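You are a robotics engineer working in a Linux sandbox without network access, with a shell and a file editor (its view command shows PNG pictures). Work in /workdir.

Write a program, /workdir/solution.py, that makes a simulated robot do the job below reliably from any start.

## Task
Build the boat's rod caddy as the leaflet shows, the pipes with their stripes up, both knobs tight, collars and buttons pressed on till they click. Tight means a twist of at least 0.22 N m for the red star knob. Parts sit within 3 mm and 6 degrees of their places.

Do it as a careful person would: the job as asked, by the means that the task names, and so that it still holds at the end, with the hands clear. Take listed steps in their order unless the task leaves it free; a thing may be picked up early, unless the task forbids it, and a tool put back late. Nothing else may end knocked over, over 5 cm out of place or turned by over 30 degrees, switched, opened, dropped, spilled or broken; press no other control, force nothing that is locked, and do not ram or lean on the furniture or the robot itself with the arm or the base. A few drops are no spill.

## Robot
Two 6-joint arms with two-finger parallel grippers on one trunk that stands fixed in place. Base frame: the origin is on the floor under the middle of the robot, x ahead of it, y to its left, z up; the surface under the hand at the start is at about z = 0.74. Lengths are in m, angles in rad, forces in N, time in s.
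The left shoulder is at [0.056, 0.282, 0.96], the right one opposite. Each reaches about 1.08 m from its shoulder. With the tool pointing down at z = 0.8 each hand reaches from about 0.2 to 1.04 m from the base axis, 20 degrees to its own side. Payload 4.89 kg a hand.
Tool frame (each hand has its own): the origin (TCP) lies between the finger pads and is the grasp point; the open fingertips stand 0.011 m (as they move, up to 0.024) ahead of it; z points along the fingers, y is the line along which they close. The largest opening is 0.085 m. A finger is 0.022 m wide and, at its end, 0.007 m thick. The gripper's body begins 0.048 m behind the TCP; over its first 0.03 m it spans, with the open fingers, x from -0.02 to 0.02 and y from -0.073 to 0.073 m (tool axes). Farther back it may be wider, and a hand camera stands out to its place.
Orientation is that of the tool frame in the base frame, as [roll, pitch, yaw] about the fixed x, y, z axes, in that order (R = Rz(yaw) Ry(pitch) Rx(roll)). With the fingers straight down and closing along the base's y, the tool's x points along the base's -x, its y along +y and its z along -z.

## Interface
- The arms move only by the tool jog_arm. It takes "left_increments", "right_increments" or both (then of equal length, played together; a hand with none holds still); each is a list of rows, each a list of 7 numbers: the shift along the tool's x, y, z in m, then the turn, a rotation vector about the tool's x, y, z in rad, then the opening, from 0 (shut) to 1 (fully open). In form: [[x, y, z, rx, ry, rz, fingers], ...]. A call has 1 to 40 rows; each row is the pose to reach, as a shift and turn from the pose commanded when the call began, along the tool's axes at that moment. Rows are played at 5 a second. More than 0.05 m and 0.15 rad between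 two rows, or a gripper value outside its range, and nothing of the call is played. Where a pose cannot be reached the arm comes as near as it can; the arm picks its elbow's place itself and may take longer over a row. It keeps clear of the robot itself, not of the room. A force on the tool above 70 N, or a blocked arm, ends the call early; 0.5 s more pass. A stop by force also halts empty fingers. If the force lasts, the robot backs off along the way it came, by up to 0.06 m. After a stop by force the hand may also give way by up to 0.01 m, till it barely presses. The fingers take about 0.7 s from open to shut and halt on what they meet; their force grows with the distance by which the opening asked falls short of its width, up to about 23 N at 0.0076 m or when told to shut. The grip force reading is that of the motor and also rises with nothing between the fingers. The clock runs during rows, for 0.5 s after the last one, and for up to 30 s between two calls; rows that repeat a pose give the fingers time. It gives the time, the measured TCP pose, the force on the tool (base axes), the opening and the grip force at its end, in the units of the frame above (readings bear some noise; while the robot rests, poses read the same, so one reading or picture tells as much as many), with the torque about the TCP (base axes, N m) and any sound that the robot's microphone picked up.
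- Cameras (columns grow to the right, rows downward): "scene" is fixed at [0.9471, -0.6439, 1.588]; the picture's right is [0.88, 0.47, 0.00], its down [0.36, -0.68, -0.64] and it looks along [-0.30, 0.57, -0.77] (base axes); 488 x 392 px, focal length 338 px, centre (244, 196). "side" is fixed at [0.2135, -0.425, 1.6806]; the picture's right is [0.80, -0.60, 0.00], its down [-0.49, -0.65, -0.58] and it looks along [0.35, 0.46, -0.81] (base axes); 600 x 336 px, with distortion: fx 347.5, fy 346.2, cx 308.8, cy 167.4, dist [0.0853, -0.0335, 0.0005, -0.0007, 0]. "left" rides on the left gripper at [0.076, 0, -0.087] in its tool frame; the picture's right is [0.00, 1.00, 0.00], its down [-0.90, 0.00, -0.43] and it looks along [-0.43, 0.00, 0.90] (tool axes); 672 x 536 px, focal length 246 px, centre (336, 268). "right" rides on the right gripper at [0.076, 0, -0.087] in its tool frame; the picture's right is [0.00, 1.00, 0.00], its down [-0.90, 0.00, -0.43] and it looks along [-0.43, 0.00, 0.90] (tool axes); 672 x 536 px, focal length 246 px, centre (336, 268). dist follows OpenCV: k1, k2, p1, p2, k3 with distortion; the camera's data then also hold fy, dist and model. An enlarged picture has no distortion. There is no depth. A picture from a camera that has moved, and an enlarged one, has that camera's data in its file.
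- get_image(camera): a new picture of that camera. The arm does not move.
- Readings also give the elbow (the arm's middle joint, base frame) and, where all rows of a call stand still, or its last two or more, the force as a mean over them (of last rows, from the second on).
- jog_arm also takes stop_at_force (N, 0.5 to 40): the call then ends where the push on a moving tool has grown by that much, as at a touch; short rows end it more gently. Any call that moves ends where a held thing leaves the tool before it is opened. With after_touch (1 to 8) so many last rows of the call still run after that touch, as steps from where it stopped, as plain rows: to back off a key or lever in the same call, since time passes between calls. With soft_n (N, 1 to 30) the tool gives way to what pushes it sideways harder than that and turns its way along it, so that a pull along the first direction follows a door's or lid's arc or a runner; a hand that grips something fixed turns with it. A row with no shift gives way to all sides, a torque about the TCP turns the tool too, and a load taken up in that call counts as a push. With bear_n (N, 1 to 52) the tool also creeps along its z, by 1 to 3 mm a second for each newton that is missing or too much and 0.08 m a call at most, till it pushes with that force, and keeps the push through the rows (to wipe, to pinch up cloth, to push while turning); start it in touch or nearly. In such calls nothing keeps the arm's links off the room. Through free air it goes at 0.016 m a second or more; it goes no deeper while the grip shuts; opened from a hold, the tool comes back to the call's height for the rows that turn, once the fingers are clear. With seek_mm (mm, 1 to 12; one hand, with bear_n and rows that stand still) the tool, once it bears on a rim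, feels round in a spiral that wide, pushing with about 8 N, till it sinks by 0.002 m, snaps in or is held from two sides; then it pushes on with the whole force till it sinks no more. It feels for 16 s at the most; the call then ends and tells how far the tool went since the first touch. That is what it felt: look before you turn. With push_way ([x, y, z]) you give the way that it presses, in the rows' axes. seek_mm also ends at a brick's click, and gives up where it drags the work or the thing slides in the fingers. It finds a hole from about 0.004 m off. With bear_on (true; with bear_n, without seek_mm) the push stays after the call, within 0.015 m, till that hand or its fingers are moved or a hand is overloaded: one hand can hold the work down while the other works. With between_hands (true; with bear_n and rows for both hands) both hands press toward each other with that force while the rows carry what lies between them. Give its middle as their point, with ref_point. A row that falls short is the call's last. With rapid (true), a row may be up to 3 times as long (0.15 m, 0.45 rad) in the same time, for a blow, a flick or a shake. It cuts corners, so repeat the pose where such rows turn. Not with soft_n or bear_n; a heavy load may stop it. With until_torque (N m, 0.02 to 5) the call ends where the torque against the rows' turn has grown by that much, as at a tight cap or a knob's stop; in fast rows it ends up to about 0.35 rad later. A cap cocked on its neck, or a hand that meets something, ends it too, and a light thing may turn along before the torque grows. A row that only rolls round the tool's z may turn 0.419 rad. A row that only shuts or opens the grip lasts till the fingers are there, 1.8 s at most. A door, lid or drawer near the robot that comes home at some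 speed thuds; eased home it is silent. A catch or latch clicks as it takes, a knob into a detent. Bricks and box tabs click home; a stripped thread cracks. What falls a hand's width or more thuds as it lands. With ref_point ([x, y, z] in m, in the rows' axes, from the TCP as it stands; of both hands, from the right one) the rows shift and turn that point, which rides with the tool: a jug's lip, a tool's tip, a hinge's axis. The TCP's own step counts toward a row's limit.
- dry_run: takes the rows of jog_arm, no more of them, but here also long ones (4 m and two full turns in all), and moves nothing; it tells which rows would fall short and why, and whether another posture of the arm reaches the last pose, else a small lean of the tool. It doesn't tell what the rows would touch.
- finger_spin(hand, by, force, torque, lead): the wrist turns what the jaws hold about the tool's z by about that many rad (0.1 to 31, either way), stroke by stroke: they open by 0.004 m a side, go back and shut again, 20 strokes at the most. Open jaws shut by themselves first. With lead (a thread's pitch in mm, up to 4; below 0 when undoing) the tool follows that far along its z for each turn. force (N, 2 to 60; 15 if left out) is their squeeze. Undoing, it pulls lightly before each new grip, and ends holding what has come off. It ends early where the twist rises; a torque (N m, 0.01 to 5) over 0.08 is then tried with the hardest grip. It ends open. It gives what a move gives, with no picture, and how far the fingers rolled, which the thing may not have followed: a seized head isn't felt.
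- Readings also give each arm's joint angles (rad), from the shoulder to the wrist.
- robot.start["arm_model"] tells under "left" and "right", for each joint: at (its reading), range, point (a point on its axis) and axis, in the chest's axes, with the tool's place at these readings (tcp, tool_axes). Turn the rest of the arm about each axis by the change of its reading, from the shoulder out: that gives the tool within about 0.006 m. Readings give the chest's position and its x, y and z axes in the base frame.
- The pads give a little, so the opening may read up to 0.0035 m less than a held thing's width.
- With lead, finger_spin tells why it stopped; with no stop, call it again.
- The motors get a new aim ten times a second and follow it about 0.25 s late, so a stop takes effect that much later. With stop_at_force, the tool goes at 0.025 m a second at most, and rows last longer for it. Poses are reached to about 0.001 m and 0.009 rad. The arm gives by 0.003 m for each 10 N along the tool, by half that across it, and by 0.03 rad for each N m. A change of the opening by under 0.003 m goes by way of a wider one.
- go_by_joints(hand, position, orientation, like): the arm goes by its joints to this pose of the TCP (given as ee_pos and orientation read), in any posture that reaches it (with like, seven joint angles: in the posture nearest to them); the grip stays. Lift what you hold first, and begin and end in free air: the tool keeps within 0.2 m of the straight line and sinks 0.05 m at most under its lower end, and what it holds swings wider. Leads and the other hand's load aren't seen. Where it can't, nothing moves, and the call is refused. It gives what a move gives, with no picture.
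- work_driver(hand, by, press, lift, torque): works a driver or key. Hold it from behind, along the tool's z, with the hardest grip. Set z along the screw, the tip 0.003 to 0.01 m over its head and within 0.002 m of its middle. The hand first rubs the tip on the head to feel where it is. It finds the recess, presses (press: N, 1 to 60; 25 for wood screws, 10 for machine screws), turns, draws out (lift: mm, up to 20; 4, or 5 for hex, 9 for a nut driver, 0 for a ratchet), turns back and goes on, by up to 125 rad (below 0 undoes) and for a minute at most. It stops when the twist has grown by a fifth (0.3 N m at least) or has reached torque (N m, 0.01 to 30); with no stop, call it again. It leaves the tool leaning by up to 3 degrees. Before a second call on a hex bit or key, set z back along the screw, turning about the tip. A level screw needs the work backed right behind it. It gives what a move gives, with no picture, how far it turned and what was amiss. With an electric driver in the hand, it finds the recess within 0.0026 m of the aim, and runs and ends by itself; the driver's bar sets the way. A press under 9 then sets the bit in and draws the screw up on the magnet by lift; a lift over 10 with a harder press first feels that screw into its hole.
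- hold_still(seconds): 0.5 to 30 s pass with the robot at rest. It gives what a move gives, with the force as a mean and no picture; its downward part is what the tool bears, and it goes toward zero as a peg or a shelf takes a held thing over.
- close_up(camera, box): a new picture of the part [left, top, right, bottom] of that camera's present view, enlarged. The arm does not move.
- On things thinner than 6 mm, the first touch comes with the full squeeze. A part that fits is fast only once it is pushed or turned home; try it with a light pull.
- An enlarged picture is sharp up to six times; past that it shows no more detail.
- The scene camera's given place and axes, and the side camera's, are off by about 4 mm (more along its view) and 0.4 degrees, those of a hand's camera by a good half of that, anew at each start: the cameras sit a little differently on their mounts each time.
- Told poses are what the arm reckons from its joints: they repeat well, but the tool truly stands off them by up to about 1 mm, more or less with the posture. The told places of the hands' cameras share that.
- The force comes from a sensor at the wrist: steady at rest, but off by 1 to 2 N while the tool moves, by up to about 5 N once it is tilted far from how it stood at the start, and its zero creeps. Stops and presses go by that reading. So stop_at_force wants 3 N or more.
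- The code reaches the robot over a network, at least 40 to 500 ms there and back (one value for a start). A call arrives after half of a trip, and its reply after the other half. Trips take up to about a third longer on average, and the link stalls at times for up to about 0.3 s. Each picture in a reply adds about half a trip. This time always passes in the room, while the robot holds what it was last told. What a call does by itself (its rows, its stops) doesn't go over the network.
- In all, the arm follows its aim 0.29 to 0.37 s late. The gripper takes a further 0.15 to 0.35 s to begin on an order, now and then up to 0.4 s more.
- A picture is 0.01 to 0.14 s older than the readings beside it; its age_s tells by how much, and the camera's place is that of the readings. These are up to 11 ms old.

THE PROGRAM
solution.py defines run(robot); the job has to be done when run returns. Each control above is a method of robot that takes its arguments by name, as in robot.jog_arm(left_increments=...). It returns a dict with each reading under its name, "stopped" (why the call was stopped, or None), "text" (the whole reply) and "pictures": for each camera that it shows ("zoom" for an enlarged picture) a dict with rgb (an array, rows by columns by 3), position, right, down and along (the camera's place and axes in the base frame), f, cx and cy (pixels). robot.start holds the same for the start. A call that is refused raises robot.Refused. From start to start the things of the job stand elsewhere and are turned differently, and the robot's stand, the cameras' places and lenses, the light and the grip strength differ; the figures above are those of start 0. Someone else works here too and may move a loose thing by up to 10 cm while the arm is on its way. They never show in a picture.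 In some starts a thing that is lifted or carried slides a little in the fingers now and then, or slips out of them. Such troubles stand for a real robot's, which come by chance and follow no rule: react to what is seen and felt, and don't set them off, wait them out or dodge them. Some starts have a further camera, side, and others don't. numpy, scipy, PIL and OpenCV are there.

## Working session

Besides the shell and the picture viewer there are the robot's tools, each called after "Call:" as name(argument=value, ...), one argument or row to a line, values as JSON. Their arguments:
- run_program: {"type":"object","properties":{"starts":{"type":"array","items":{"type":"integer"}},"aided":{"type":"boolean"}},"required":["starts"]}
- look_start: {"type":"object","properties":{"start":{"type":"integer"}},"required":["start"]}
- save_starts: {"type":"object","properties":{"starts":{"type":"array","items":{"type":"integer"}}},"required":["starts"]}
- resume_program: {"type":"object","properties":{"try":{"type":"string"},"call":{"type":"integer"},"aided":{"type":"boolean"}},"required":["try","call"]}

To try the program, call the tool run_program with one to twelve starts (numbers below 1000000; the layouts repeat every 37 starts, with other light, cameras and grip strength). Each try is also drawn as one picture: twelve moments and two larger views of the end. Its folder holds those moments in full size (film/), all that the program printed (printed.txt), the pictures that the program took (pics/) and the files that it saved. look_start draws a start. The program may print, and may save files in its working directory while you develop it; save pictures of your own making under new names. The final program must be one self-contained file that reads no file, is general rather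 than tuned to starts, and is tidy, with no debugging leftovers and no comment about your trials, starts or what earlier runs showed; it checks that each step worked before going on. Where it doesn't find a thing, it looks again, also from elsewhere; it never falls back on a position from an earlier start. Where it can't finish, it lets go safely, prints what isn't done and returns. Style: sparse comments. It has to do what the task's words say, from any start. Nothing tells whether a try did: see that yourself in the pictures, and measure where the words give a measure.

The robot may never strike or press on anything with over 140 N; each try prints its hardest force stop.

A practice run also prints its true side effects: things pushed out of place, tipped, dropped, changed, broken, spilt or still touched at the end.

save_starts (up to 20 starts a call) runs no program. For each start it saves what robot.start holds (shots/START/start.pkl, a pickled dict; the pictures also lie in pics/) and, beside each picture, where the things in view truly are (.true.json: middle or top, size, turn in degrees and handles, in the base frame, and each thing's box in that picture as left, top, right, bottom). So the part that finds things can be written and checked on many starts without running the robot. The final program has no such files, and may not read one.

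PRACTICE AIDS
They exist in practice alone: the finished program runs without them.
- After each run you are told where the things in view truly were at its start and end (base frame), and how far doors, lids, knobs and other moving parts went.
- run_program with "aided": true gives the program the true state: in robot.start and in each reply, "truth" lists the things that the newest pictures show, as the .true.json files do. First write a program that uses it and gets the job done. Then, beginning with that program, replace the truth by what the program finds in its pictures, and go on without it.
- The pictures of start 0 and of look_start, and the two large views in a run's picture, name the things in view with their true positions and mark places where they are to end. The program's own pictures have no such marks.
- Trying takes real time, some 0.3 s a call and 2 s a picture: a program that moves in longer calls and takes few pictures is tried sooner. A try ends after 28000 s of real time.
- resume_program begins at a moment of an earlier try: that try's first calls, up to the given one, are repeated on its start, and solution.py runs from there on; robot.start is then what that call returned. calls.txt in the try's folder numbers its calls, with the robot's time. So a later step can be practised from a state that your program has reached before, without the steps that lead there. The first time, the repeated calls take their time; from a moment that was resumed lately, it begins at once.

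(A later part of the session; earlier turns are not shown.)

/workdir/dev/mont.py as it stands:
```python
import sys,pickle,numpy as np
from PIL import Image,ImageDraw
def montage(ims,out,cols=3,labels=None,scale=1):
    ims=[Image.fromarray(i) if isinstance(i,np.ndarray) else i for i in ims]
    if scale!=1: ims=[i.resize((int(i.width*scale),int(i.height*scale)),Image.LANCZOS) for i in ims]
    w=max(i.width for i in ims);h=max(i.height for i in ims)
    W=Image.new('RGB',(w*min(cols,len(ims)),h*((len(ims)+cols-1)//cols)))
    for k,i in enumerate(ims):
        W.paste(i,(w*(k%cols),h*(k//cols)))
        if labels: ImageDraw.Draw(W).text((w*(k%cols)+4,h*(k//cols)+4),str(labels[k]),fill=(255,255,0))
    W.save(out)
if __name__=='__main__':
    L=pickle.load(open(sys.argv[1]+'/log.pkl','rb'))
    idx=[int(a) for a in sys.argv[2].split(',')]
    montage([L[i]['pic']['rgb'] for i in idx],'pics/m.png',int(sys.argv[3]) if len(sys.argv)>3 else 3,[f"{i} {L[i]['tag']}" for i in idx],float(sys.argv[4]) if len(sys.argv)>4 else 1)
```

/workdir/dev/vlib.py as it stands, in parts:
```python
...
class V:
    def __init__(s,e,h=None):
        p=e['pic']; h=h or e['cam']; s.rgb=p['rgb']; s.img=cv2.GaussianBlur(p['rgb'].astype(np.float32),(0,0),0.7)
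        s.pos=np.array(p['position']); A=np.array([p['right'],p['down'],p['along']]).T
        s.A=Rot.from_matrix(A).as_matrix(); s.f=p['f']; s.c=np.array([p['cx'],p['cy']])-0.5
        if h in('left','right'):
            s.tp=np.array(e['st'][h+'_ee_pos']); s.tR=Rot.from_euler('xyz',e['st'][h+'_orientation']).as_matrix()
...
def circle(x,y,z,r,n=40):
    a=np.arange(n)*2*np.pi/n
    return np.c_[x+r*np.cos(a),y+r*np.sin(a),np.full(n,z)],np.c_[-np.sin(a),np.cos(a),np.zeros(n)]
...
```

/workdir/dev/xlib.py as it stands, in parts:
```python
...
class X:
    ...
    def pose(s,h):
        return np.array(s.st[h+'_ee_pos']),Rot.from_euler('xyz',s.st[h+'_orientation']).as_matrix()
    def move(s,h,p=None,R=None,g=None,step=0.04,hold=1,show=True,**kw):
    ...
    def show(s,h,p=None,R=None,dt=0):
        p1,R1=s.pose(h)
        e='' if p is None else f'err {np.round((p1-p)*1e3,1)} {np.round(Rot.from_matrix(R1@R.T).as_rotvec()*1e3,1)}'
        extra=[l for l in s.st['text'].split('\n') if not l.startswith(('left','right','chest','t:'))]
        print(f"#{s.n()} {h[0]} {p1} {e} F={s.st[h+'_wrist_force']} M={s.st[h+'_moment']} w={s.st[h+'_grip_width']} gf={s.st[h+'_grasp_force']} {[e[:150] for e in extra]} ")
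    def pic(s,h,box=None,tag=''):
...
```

View /workdir/pics/m.png

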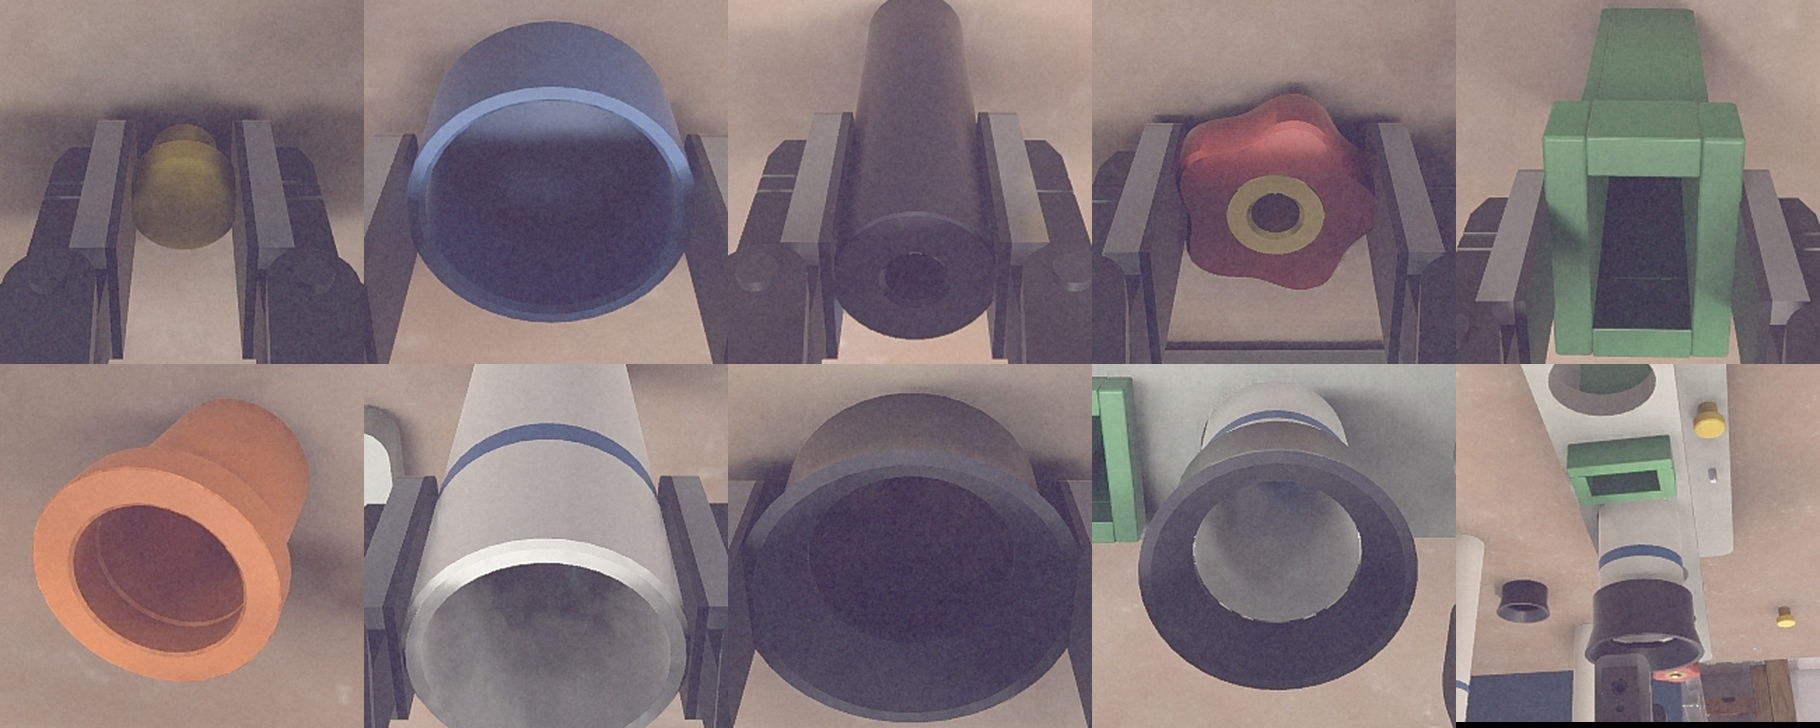

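```bash
cd /workdir
cat > dev/a_shapes.py <<'EOF'
"""Builds the rod caddy: buttons, cups, posts, yoke, knobs, sheath, lure cup, pipes, collars."""
import itertools
from functools import lru_cache

import cv2
import numpy as np
from scipy.optimize import least_squares
from scipy.spatial import ConvexHull
from scipy.spatial.transform import Rotation

TABLE = 0.74
MM = 0.001
UP = np.array([0.0, 0.0, 1.0])
DOWN = np.diag([-1.0, 1.0, -1.0])


class Trouble(Exception):
    """A step could not be done."""


# ---------------------------------------------------------------- poses

def frame(position=(0, 0, 0), rotation=np.eye(3)):
    pose = np.eye(4)
    pose[:3, :3], pose[:3, 3] = rotation, position
    return pose


def upright(x, y, z, yaw=0.0):
    return frame((x, y, z), Rotation.from_euler('z', yaw).as_matrix())


def apply(pose, points):
    return points @ pose[:3, :3].T + pose[:3, 3]


def shifted(pose, by):
    return frame(pose[:3, 3] + by, pose[:3, :3])


def nudged(pose, step):
    """The pose moved by a shift and a rotation vector in its own axes."""
    return pose @ frame(step[:3], Rotation.from_rotvec(step[3:]).as_matrix())


def step_between(a, b):
    relative = np.linalg.inv(a) @ b
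    return np.r_[relative[:3, 3], Rotation.from_matrix(relative[:3, :3]).as_rotvec()]


def heading(pose):
    return np.arctan2(-pose[0, 1], pose[1, 1])


def wrap(angle, period=2 * np.pi):
    return (angle + period / 2) % period - period / 2


def apart(a, b):
    return np.linalg.norm(a[:2, 3] - b[:2, 3])


# ---------------------------------------------------------------- shapes (given in mm)

def ring(r, z, x=0, y=0, lobes=0):
    a = np.linspace(0, 2 * np.pi, 40, endpoint=False)
    r = r + lobes * np.cos(5 * a)
    return np.c_[x + r * np.cos(a), y + r * np.sin(a), np.full(len(a), z)] * MM


def oblong(half_x, half_y, z, y=0, corner=0):
    a = np.linspace(0, np.pi / 2, 4 if corner else 1)
    points = [(sx * (half_x - corner) + corner * np.cos(t + k * np.pi / 2),
               y + sy * (half_y - corner) + corner * np.sin(t + k * np.pi / 2), z)
              for k, (sx, sy) in enumerate(((1, 1), (-1, 1), (-1, -1), (1, -1))) for t in a]
    return np.array(points) * MM


def lathe(*profile, x=0, y=0):
    return np.vstack([ring(r, z, x, y) for r, z in profile])


def slab(half_x, half_y, low, high, corner=0):
    return np.vstack([oblong(half_x, half_y, z, corner=corner) for z in (low, high)])


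def block(xs, ys, zs):
    return np.array(list(itertools.product(xs, ys, zs))) * MM


class Shape:
    """Convex solids, and closed lines drawn on them. Solids past `outlined` only hide things."""

    def __init__(self, solids, lines=(), outlined=None):
        self.solids, self.lines = solids, lines
        self.outlined = solids[:outlined]
        self.planes = [np.unique(ConvexHull(s).equations.round(6), axis=0) for s in solids]
        self.points = np.vstack(solids)
        self.height = self.points[:, 2].max()
        self.radius = np.hypot(*self.points[:, :2].T).max()


SOCKETS = (125, 50, -25)
PINS = [(-43, 87.5), (-43, 12.5), (-43, -62.5)]
STUDS = (200, -200)
SHEATH_HOLE, LURE_HOLE, WEB = -80, -135, 12.5
BASE_TOP, PIN_TOP, YOKE_SEAT, YOKE_TOP, STUD_TOP = 22, 32, 107, 119, 130
LEAFLET_TOP = (152, 256)

SHAPES = {
    'button': Shape([lathe((6.5, 0), (6.5, 11)), lathe((10, 11), (10, 17), (9, 18))]),
    'cup': Shape([lathe((23.5, 0), (24.3, 1), (24.3, 28))], [ring(24.3, 28), ring(21.5, 28)]),
    'post': Shape([lathe((11.7, 0), (11.7, 85))], [ring(11.7, 85), ring(4.5, 85)]),
    'knob': Shape([lathe((15, 0), (15, 14))],
                  [ring(17, 13, lobes=2), ring(7.5, 14), ring(4, 14)], outlined=0),
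    'sheath': Shape([slab(19, 12, 0, 66), slab(23, 16, 66, 80)],
                    [oblong(23, 16, 80), oblong(15.5, 8.5, 80)]),
    'lure': Shape([lathe((20.7, 0), (20.7, 61)), lathe((25, 61), (25, 73))],
                  [ring(25, 73), ring(17, 73)]),
    'pipe': Shape([lathe((19.7, 0), (20.7, 1), (20.7, 164), (19.7, 165))],
                  [ring(18, 165), ring(20.7, 130), ring(20.7, 137)]),
    'collar': Shape([lathe((24, 0), (24, 18)), lathe((24, 18), (27, 27))],
                    [ring(27, 27), ring(24.5, 27)]),
    'yoke': Shape([slab(29, 220, 0, 12, corner=10)],
                  [oblong(29, 220, 12, corner=10), oblong(19.5, 12.5, 12, y=SHEATH_HOLE)]
                  + [ring(21.45, 12, y=y) for y in SOCKETS + (LURE_HOLE,)]
                  + [ring(4.3, 12, y=y) for y in STUDS], outlined=0),
    'base': Shape([slab(56, 230, 0, BASE_TOP, corner=12)]
                  + [lathe((4, BASE_TOP), (4, STUD_TOP), y=y) for y in STUDS],
                  [oblong(56, 230, BASE_TOP, corner=12)]
                  + [ring(24.8, BASE_TOP, y=y) for y in SOCKETS], outlined=0),
    'leaflet': Shape([np.vstack([block((0, LEAFLET_TOP[0]), (-210, 210), (0,)),
                                 block(LEAFLET_TOP[:1], (-210, 210), LEAFLET_TOP[1:])])],
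                     [np.array([(0, -210, 2), (0, 210, 2), (LEAFLET_TOP[0], 210, LEAFLET_TOP[1]),
                                (LEAFLET_TOP[0], -210, LEAFLET_TOP[1])]) * MM], outlined=0),
}


def fingertip(opening):
    """How far the fingertips stand ahead of the TCP."""
    return np.sqrt(0.0575 ** 2 - (opening / 2 - 0.0055) ** 2) - 0.033


@lru_cache(maxsize=None)
def hand_shape(opening_mm):
    inner, tip = opening_mm / 2, fingertip(opening_mm * MM) / MM
    knuckle = 64 + 0.11 * opening_mm
    solids = [block((-20, 20), (-38, 38), (-48, -80)), lathe((38, -72), (38, -145)),
              block((-62, -30), (-18, 18), (-62, -108))]
    for s in (1, -1):
        wrist = block((-18, 18), (s * (inner + 1), s * (inner + 34)), (tip - 46, tip - 58))
        solids += [block((-11, 11), (s * inner, s * (inner + 7.5)), (tip, tip - 38)),
                   np.vstack([block((-11, 11), (s * (inner + 4), s * (inner + 13)), (tip - 13,)), wrist]),
                   np.vstack([wrist, block((-20, 20), (s * 6, s * knuckle), (-58, -92))])]
    return Shape(solids)


class Thing:
    def __init__(self, kind, pose):
        self.kind, self.pose, self.shape = kind, pose, SHAPES[kind]
        self.fitted = False
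EOF
cat > dev/b_view.py <<'EOF'


# ---------------------------------------------------------------- pictures

def hidden(eye, points, shape, pose, margin):
    """Which points the shape, grown by the margin, hides from the eye."""
    inverse = np.linalg.inv(pose)
    eye = apply(inverse, eye)
    rays = apply(inverse, points) - eye
    covered = np.zeros(len(points), bool)
    for planes in shape.planes:
        gap = margin - planes[:, :3] @ eye - planes[:, 3]
        rate = rays @ planes[:, :3].T
        t = gap / np.where(abs(rate) < 1e-9, 1e-9, rate)
        enter = np.where(rate < -1e-9, t, 0).max(1)
        leave = np.where(rate < -1e-9, 1, t).min(1)
        covered |= np.maximum(enter, 0) < np.minimum(leave, 1)
    return covered


class View:
    """A hand camera's picture with the pose and opening of that hand."""

    def __init__(self, picture, tool, opening, mount=np.zeros(6)):
        self.rgb = cv2.GaussianBlur(picture['rgb'].astype(np.float32), (0, 0), 0.8)
        self.size = np.array(self.rgb.shape[1::-1])
        self.root = np.sqrt(self.rgb + 4)
        axes = Rotation.from_matrix(np.array([picture[k] for k in ('right', 'down', 'along')]).T)
        self.told = frame(picture['position'], axes.as_matrix())
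        self.f, self.centre = picture['f'], np.array([picture['cx'], picture['cy']]) - 0.5
        self.tool, self.hand = tool, hand_shape(round(opening / MM))
        self.remount(mount)

    def remount(self, mount):
        self.camera = nudged(self.told, mount)
        self.eye = self.camera[:3, 3]

    def project(self, points):
        local = (points - self.eye) @ self.camera[:3, :3]
        return local[..., :2] / np.maximum(local[..., 2:], 1e-3) * self.f + self.centre

    def inside(self, pixels, border=2):
        return np.all((pixels > border) & (pixels < self.size - 1 - border), -1)

    def sample(self, image, pixels):
        flat = pixels.reshape(-1, pixels.shape[-2], 2).astype(np.float32)
        values = cv2.remap(image, flat, None, cv2.INTER_LINEAR, borderMode=cv2.BORDER_REPLICATE)
        return values.reshape(pixels.shape[:-1] + image.shape[2:])

    def sees(self, points, others):
        seen = self.inside(self.project(points), 6) & ~hidden(self.eye, points, self.hand, self.tool, MM)
        for other in others:
            if seen.any():
                seen[seen] = ~hidden(self.eye, points[seen], other.shape, other.pose, MM)
        return seen

    def edges(self, thing, others):
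        """Points on the thing's visible edges, in its own frame, and the edges' normals in the picture."""
        shape, loops = thing.shape, list(thing.shape.lines)
        for solid in shape.outlined:
            pixels = self.project(apply(thing.pose, solid)).astype(np.float32)
            loops.append(solid[cv2.convexHull(pixels, returnPoints=False)[:, 0]])
        a, b = np.vstack(loops), np.vstack([np.roll(loop, -1, 0) for loop in loops])
        run = self.project(apply(thing.pose, b)) - self.project(apply(thing.pose, a))
        length = np.maximum(np.linalg.norm(run, axis=1), 1e-6)
        count = np.clip(length // 6, 1, 100).astype(int)
        edge = np.repeat(np.arange(len(a)), count)
        along = np.concatenate([(np.arange(n) + 0.5) / n for n in count])
        local = a[edge] + (b - a)[edge] * along[:, None]
        normals = (run[:, ::-1] * [1, -1] / length[:, None])[edge]
        points = apply(thing.pose, local)
        seen = self.sees(points, others) & ~hidden(self.eye, points, shape, thing.pose, -0.15 * MM)
        return local[seen], normals[seen]

    def contrast(self, pixels, normals):
        step = self.sample(self.root, pixels + normals) - self.sample(self.root, pixels - normals)
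        return np.linalg.norm(step, axis=-1)

    def nearest_edges(self, pixels, normals, reach):
        """How far along each normal the best edge lies, and whether there is one."""
        t = np.arange(-reach - 0.5, reach + 0.6, 0.5)
        strength = self.contrast(pixels[:, None] + normals[:, None] * t[:, None], normals[:, None])
        left, middle, right = strength[:, :-2], strength[:, 1:-1], strength[:, 2:]
        peaks = np.where((middle >= left) & (middle >= right), middle, 0)
        best = np.argmax(np.sqrt(peaks) * np.exp(-0.5 * (t[1:-1] / reach) ** 2), 1)
        pick = np.arange(len(pixels)), best
        bend = np.minimum(left[pick] - 2 * middle[pick] + right[pick], -1e-6)
        offset = t[1:-1][best] + 0.25 * (left[pick] - right[pick]) / bend
        return offset, peaks[pick] > EDGE_CONTRAST


EDGE_CONTRAST = 0.4


def match_edges(view, thing, others, reach):
    """Edge points of the thing with the picture's lines they belong on."""
    local, normals = view.edges(thing, others)
    if len(local) == 0:
        return local, normals, np.zeros(0), 0
    pixels = view.project(apply(thing.pose, local))
    offset, found = view.nearest_edges(pixels, normals, reach)
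    level = (pixels * normals).sum(1) + offset
    return local[found], normals[found], level[found], len(local)


def misfit(view, pose, match):
    local, normals, level, _ = match
    return (view.project(apply(pose, local)) * normals).sum(1) - level


def search(views, thing, others, steps):
    """Moves the thing by that one of the steps which lays its edges best on the pictures'."""
    turns = Rotation.from_rotvec(steps[:, 3:]).as_matrix()
    score = np.zeros(len(steps))
    for view in views:
        local, normals = view.edges(thing, others)
        every = len(local) // 150 + 1
        local, normals = local[::every], normals[::every]
        if len(local):
            points = apply(thing.pose, np.einsum('sij,nj->sni', turns, local) + steps[:, None, :3])
            contrast = view.contrast(view.project(points), 1.5 * normals)
            score += every * np.sqrt(np.minimum(contrast, 3)).sum(1)
    thing.pose = nudged(thing.pose, steps[np.argmax(score)])


def refine(views, thing, others, spread, reaches=(4, 2.5, 1.5, 1.5)):
    """Fits the thing's pose to the edges, each of its six freedoms held back by its spread.
    Returns the share of its visible edge points that match, and their number."""
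    start, spread = thing.pose, np.asarray(spread, float)
    free, x = np.diag(spread)[spread > 0], np.zeros(np.count_nonzero(spread))
    for reach in reaches:
        matches = [match_edges(view, thing, others, reach) for view in views]

        def residuals(x):
            pose = nudged(start, x @ free)
            errors = np.concatenate([misfit(v, pose, m) for v, m in zip(views, matches)])
            soft = reach / 3
            return np.r_[np.sign(errors) * soft * np.sqrt(np.log1p((errors / soft) ** 2)), x]

        x = least_squares(residuals, x, max_nfev=8).x
        thing.pose = nudged(start, x @ free)
    good = sum(np.sum(abs(misfit(v, thing.pose, m)) < 1.0) for v, m in zip(views, matches))
    return good / max(1, sum(m[3] for m in matches)), good


def grid(*axes):
    """All steps within the given (extent, pitch) of x, y, z and the three turns."""
    ticks = [np.arange(-round(a[0] / a[1]), round(a[0] / a[1]) + 1) * a[1] if a else [0.0] for a in axes]
    return np.array(list(itertools.product(*ticks)))
EOF
cat > dev/dv.py <<'EOF'
import sys,pickle,os,numpy as np,cv2
sys.path.insert(0,'/workdir/dev')
from mont import montage
import glob
exec(''.join(open(f).read() for f in sorted(glob.glob('/workdir/dev/[a-h]_*.py'))))
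np.set_printoptions(precision=2,suppress=True,linewidth=170)
def mkview(e,mount=np.zeros(6)):
    h=e['cam'];st=e['st']
    v=View(e['pic'],frame(st[h+'_ee_pos'],Rotation.from_euler('xyz',st[h+'_orientation']).as_matrix()),st[h+'_grip_width'],mount); v.raw=e['pic']['rgb']; return v
def ld(r): return pickle.load(open(glob.glob(f'/workdir/runs/{r}_*/log.pkl')[0],'rb'))
def draw(v,things,others=(),S=2,crop=None,gam=0.6,hand=False):
    im=cv2.resize((255*(v.raw/255.)**gam).astype(np.uint8),None,fx=S,fy=S,interpolation=cv2.INTER_CUBIC)
    for t in things:
        loc,n=v.edges(t,[o for o in list(others)+list(things) if o is not t])
        for p in (v.project(apply(t.pose,loc))+0.5)*S-0.5: cv2.circle(im,tuple(int(round(a)) for a in p),1,(255,0,255) if t.kind!='base' else (0,255,255),-1)
    if hand is not False:
        for s in v.hand.solids:
            px=((v.project(apply(v.tool if hand is True else hand,s))+0.5)*S).astype(np.int32); cv2.polylines(im,[cv2.convexHull(px)],True,(0,255,0),1)
    if crop:
        t=things[0]; c=((v.project(apply(t.pose,np.array([0,0,t.shape.height*0.6])))+0.5)*S).astype(int); c=np.clip(c,crop,np.array(im.shape[1::-1])-crop)
        im=im[c[1]-crop:c[1]+crop,c[0]-crop:c[0]+crop]
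    return im
EOF
cat > dev/t.py <<'EOF'
exec(open('dev/dv.py').read())
a=ld('007'); ims=[]
for i in (4,5):
    v=mkview(a[i]); st=a[i]['st']; T=frame(st['left_ee_pos'],Rotation.from_euler('xyz',st['left_orientation']).as_matrix())
    v.hand=hand_shape(34); im=draw(v,[],S=4,hand=T)[640:1700,1050:1750]; ims.append(im[:800])
    for q in ([(408,162),(420,152),(427,166),(414,175)] if i==4 else []):
        d=v.camera[:3,:3]@np.r_[(np.array(q)-v.centre)/v.f,1]; p=v.eye+d*(T[1,3]-v.eye[1])/d[1]; print(apply(np.linalg.inv(T),p)*1e3)
ims.append(draw(mkview(ld('005')[0]),[],S=1,hand=True)); ims[-1]=np.vstack([ims[-1][250:],draw(mkview(a[1]),[],S=1,hand=True)[100:]])
montage(ims,'pics/m.png',3)
EOF
python3 dev/t.py
```

```text
[98.37 -0.23 44.81]
[114.89  -0.28  58.68]
[124.32  -0.26  39.35]
[106.46  -0.21  26.89]
```

View /workdir/pics/m.png

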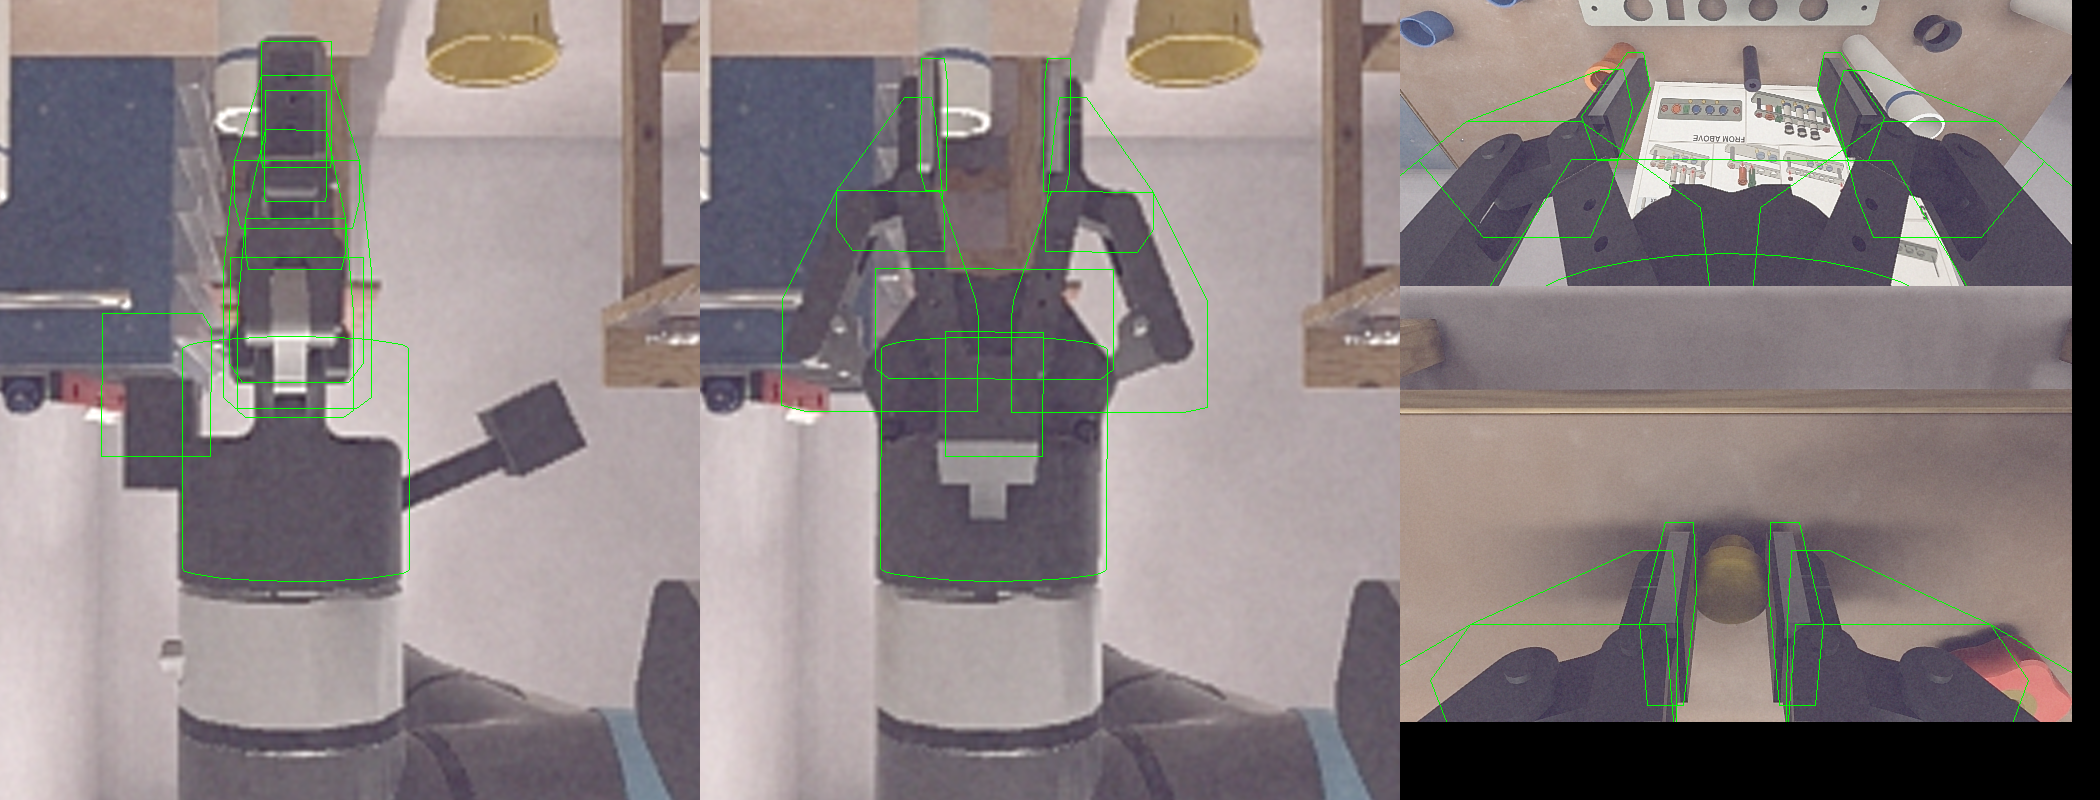

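```bash
cd /workdir; ls; ls dev; cat dev/a_shapes.py
```

```text
dev
pics
runs
shots
solution.py
start0
a_shapes.py
b_view.py
dv.py
e1.py
e2.py
e3.py
e4.py
e5.py
e6.py
e7.py
geo0.py
geo1.pkl
geo1.py
mont.py
t.py
vlib.py
xlib.py
"""Builds the rod caddy: buttons, cups, posts, yoke, knobs, sheath, lure cup, pipes, collars."""
import itertools
from functools import lru_cache

import cv2
import numpy as np
from scipy.optimize import least_squares
from scipy.spatial import ConvexHull
from scipy.spatial.transform import Rotation

TABLE = 0.74
MM = 0.001
UP = np.array([0.0, 0.0, 1.0])
DOWN = np.diag([-1.0, 1.0, -1.0])


class Trouble(Exception):
    """A step could not be done."""


# ---------------------------------------------------------------- poses

def frame(position=(0, 0, 0), rotation=np.eye(3)):
    pose = np.eye(4)
    pose[:3, :3], pose[:3, 3] = rotation, position
    return pose


def upright(x, y, z, yaw=0.0):
    return frame((x, y, z), Rotation.from_euler('z', yaw).as_matrix())


def apply(pose, points):
    return points @ pose[:3, :3].T + pose[:3, 3]


def shifted(pose, by):
    return frame(pose[:3, 3] + by, pose[:3, :3])


def nudged(pose, step):
    """The pose moved by a shift and a rotation vector in its own axes."""
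    return pose @ frame(step[:3], Rotation.from_rotvec(step[3:]).as_matrix())


def step_between(a, b):
    relative = np.linalg.inv(a) @ b
    return np.r_[relative[:3, 3], Rotation.from_matrix(relative[:3, :3]).as_rotvec()]


def heading(pose):
    return np.arctan2(-pose[0, 1], pose[1, 1])


def wrap(angle, period=2 * np.pi):
    return (angle + period / 2) % period - period / 2


def apart(a, b):
    return np.linalg.norm(a[:2, 3] - b[:2, 3])


# ---------------------------------------------------------------- shapes (given in mm)

def ring(r, z, x=0, y=0, lobes=0):
    a = np.linspace(0, 2 * np.pi, 40, endpoint=False)
    r = r + lobes * np.cos(5 * a)
    return np.c_[x + r * np.cos(a), y + r * np.sin(a), np.full(len(a), z)] * MM


def oblong(half_x, half_y, z, y=0, corner=0):
    a = np.linspace(0, np.pi / 2, 4 if corner else 1)
    points = [(sx * (half_x - corner) + corner * np.cos(t + k * np.pi / 2),
               y + sy * (half_y - corner) + corner * np.sin(t + k * np.pi / 2), z)
              for k, (sx, sy) in enumerate(((1, 1), (-1, 1), (-1, -1), (1, -1))) for t in a]
    return np.array(points) * MM


def lathe(*profile, x=0, y=0):
    return np.vstack([ring(r, z, x, y) for r, z in profile])


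def slab(half_x, half_y, low, high, corner=0):
    return np.vstack([oblong(half_x, half_y, z, corner=corner) for z in (low, high)])


def block(xs, ys, zs):
    return np.array(list(itertools.product(xs, ys, zs))) * MM


class Shape:
    """Convex solids, and closed lines drawn on them. Solids past `outlined` only hide things."""

    def __init__(self, solids, lines=(), outlined=None):
        self.solids, self.lines = solids, lines
        self.outlined = solids[:outlined]
        self.planes = [np.unique(ConvexHull(s).equations.round(6), axis=0) for s in solids]
        self.points = np.vstack(solids)
        self.height = self.points[:, 2].max()
        self.radius = np.hypot(*self.points[:, :2].T).max()


SOCKETS = (125, 50, -25)
PINS = [(-43, 87.5), (-43, 12.5), (-43, -62.5)]
STUDS = (200, -200)
SHEATH_HOLE, LURE_HOLE, WEB = -80, -135, 12.5
BASE_TOP, PIN_TOP, YOKE_SEAT, YOKE_TOP, STUD_TOP = 22, 32, 107, 119, 130
LEAFLET_TOP = (152, 256)

SHAPES = {
    'button': Shape([lathe((6.5, 0), (6.5, 11)), lathe((10, 11), (10, 17), (9, 18))]),
    'cup': Shape([lathe((23.5, 0), (24.3, 1), (24.3, 28))], [ring(24.3, 28), ring(21.5, 28)]),
    'post': Shape([lathe((11.7, 0), (11.7, 85))], [ring(11.7, 85), ring(4.5, 85)]),
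    'knob': Shape([lathe((15, 0), (15, 14))],
                  [ring(17, 13, lobes=2), ring(7.5, 14), ring(4, 14)], outlined=0),
    'sheath': Shape([slab(19, 12, 0, 66), slab(23, 16, 66, 80)],
                    [oblong(23, 16, 80), oblong(15.5, 8.5, 80)]),
    'lure': Shape([lathe((20.7, 0), (20.7, 61)), lathe((25, 61), (25, 73))],
                  [ring(25, 73), ring(17, 73)]),
    'pipe': Shape([lathe((19.7, 0), (20.7, 1), (20.7, 164), (19.7, 165))],
                  [ring(18, 165), ring(20.7, 130), ring(20.7, 137)]),
    'collar': Shape([lathe((24, 0), (24, 18)), lathe((24, 18), (27, 27))],
                    [ring(27, 27), ring(24.5, 27)]),
    'yoke': Shape([slab(29, 220, 0, 12, corner=10)],
                  [oblong(29, 220, 12, corner=10), oblong(19.5, 12.5, 12, y=SHEATH_HOLE)]
                  + [ring(21.45, 12, y=y) for y in SOCKETS + (LURE_HOLE,)]
                  + [ring(4.3, 12, y=y) for y in STUDS], outlined=0),
    'base': Shape([slab(56, 230, 0, BASE_TOP, corner=12)]
                  + [lathe((4, BASE_TOP), (4, STUD_TOP), y=y) for y in STUDS],
                  [oblong(56, 230, BASE_TOP, corner=12)]
                  + [ring(24.8, BASE_TOP, y=y) for y in SOCKETS], outlined=0),
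    'leaflet': Shape([np.vstack([block((0, LEAFLET_TOP[0]), (-210, 210), (0,)),
                                 block(LEAFLET_TOP[:1], (-210, 210), LEAFLET_TOP[1:])])],
                     [np.array([(0, -210, 2), (0, 210, 2), (LEAFLET_TOP[0], 210, LEAFLET_TOP[1]),
                                (LEAFLET_TOP[0], -210, LEAFLET_TOP[1])]) * MM], outlined=0),
}


def fingertip(opening):
    """How far the fingertips stand ahead of the TCP."""
    return np.sqrt(0.0575 ** 2 - (opening / 2 - 0.0055) ** 2) - 0.033


@lru_cache(maxsize=None)
def hand_shape(opening_mm):
    inner, tip = opening_mm / 2, fingertip(opening_mm * MM) / MM
    knuckle = 64 + 0.11 * opening_mm
    solids = [block((-20, 20), (-38, 38), (-48, -80)), lathe((38, -72), (38, -145)),
              block((-62, -30), (-18, 18), (-62, -108))]
    for s in (1, -1):
        wrist = block((-18, 18), (s * (inner + 1), s * (inner + 34)), (tip - 46, tip - 58))
        solids += [block((-11, 11), (s * inner, s * (inner + 7.5)), (tip, tip - 38)),
                   np.vstack([block((-11, 11), (s * (inner + 4), s * (inner + 13)), (tip - 13,)), wrist]),
                   np.vstack([wrist, block((-20, 20), (s * 6, s * knuckle), (-58, -92))])]
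    return Shape(solids)


class Thing:
    def __init__(self, kind, pose):
        self.kind, self.pose, self.shape = kind, pose, SHAPES[kind]
        self.fitted = False
```

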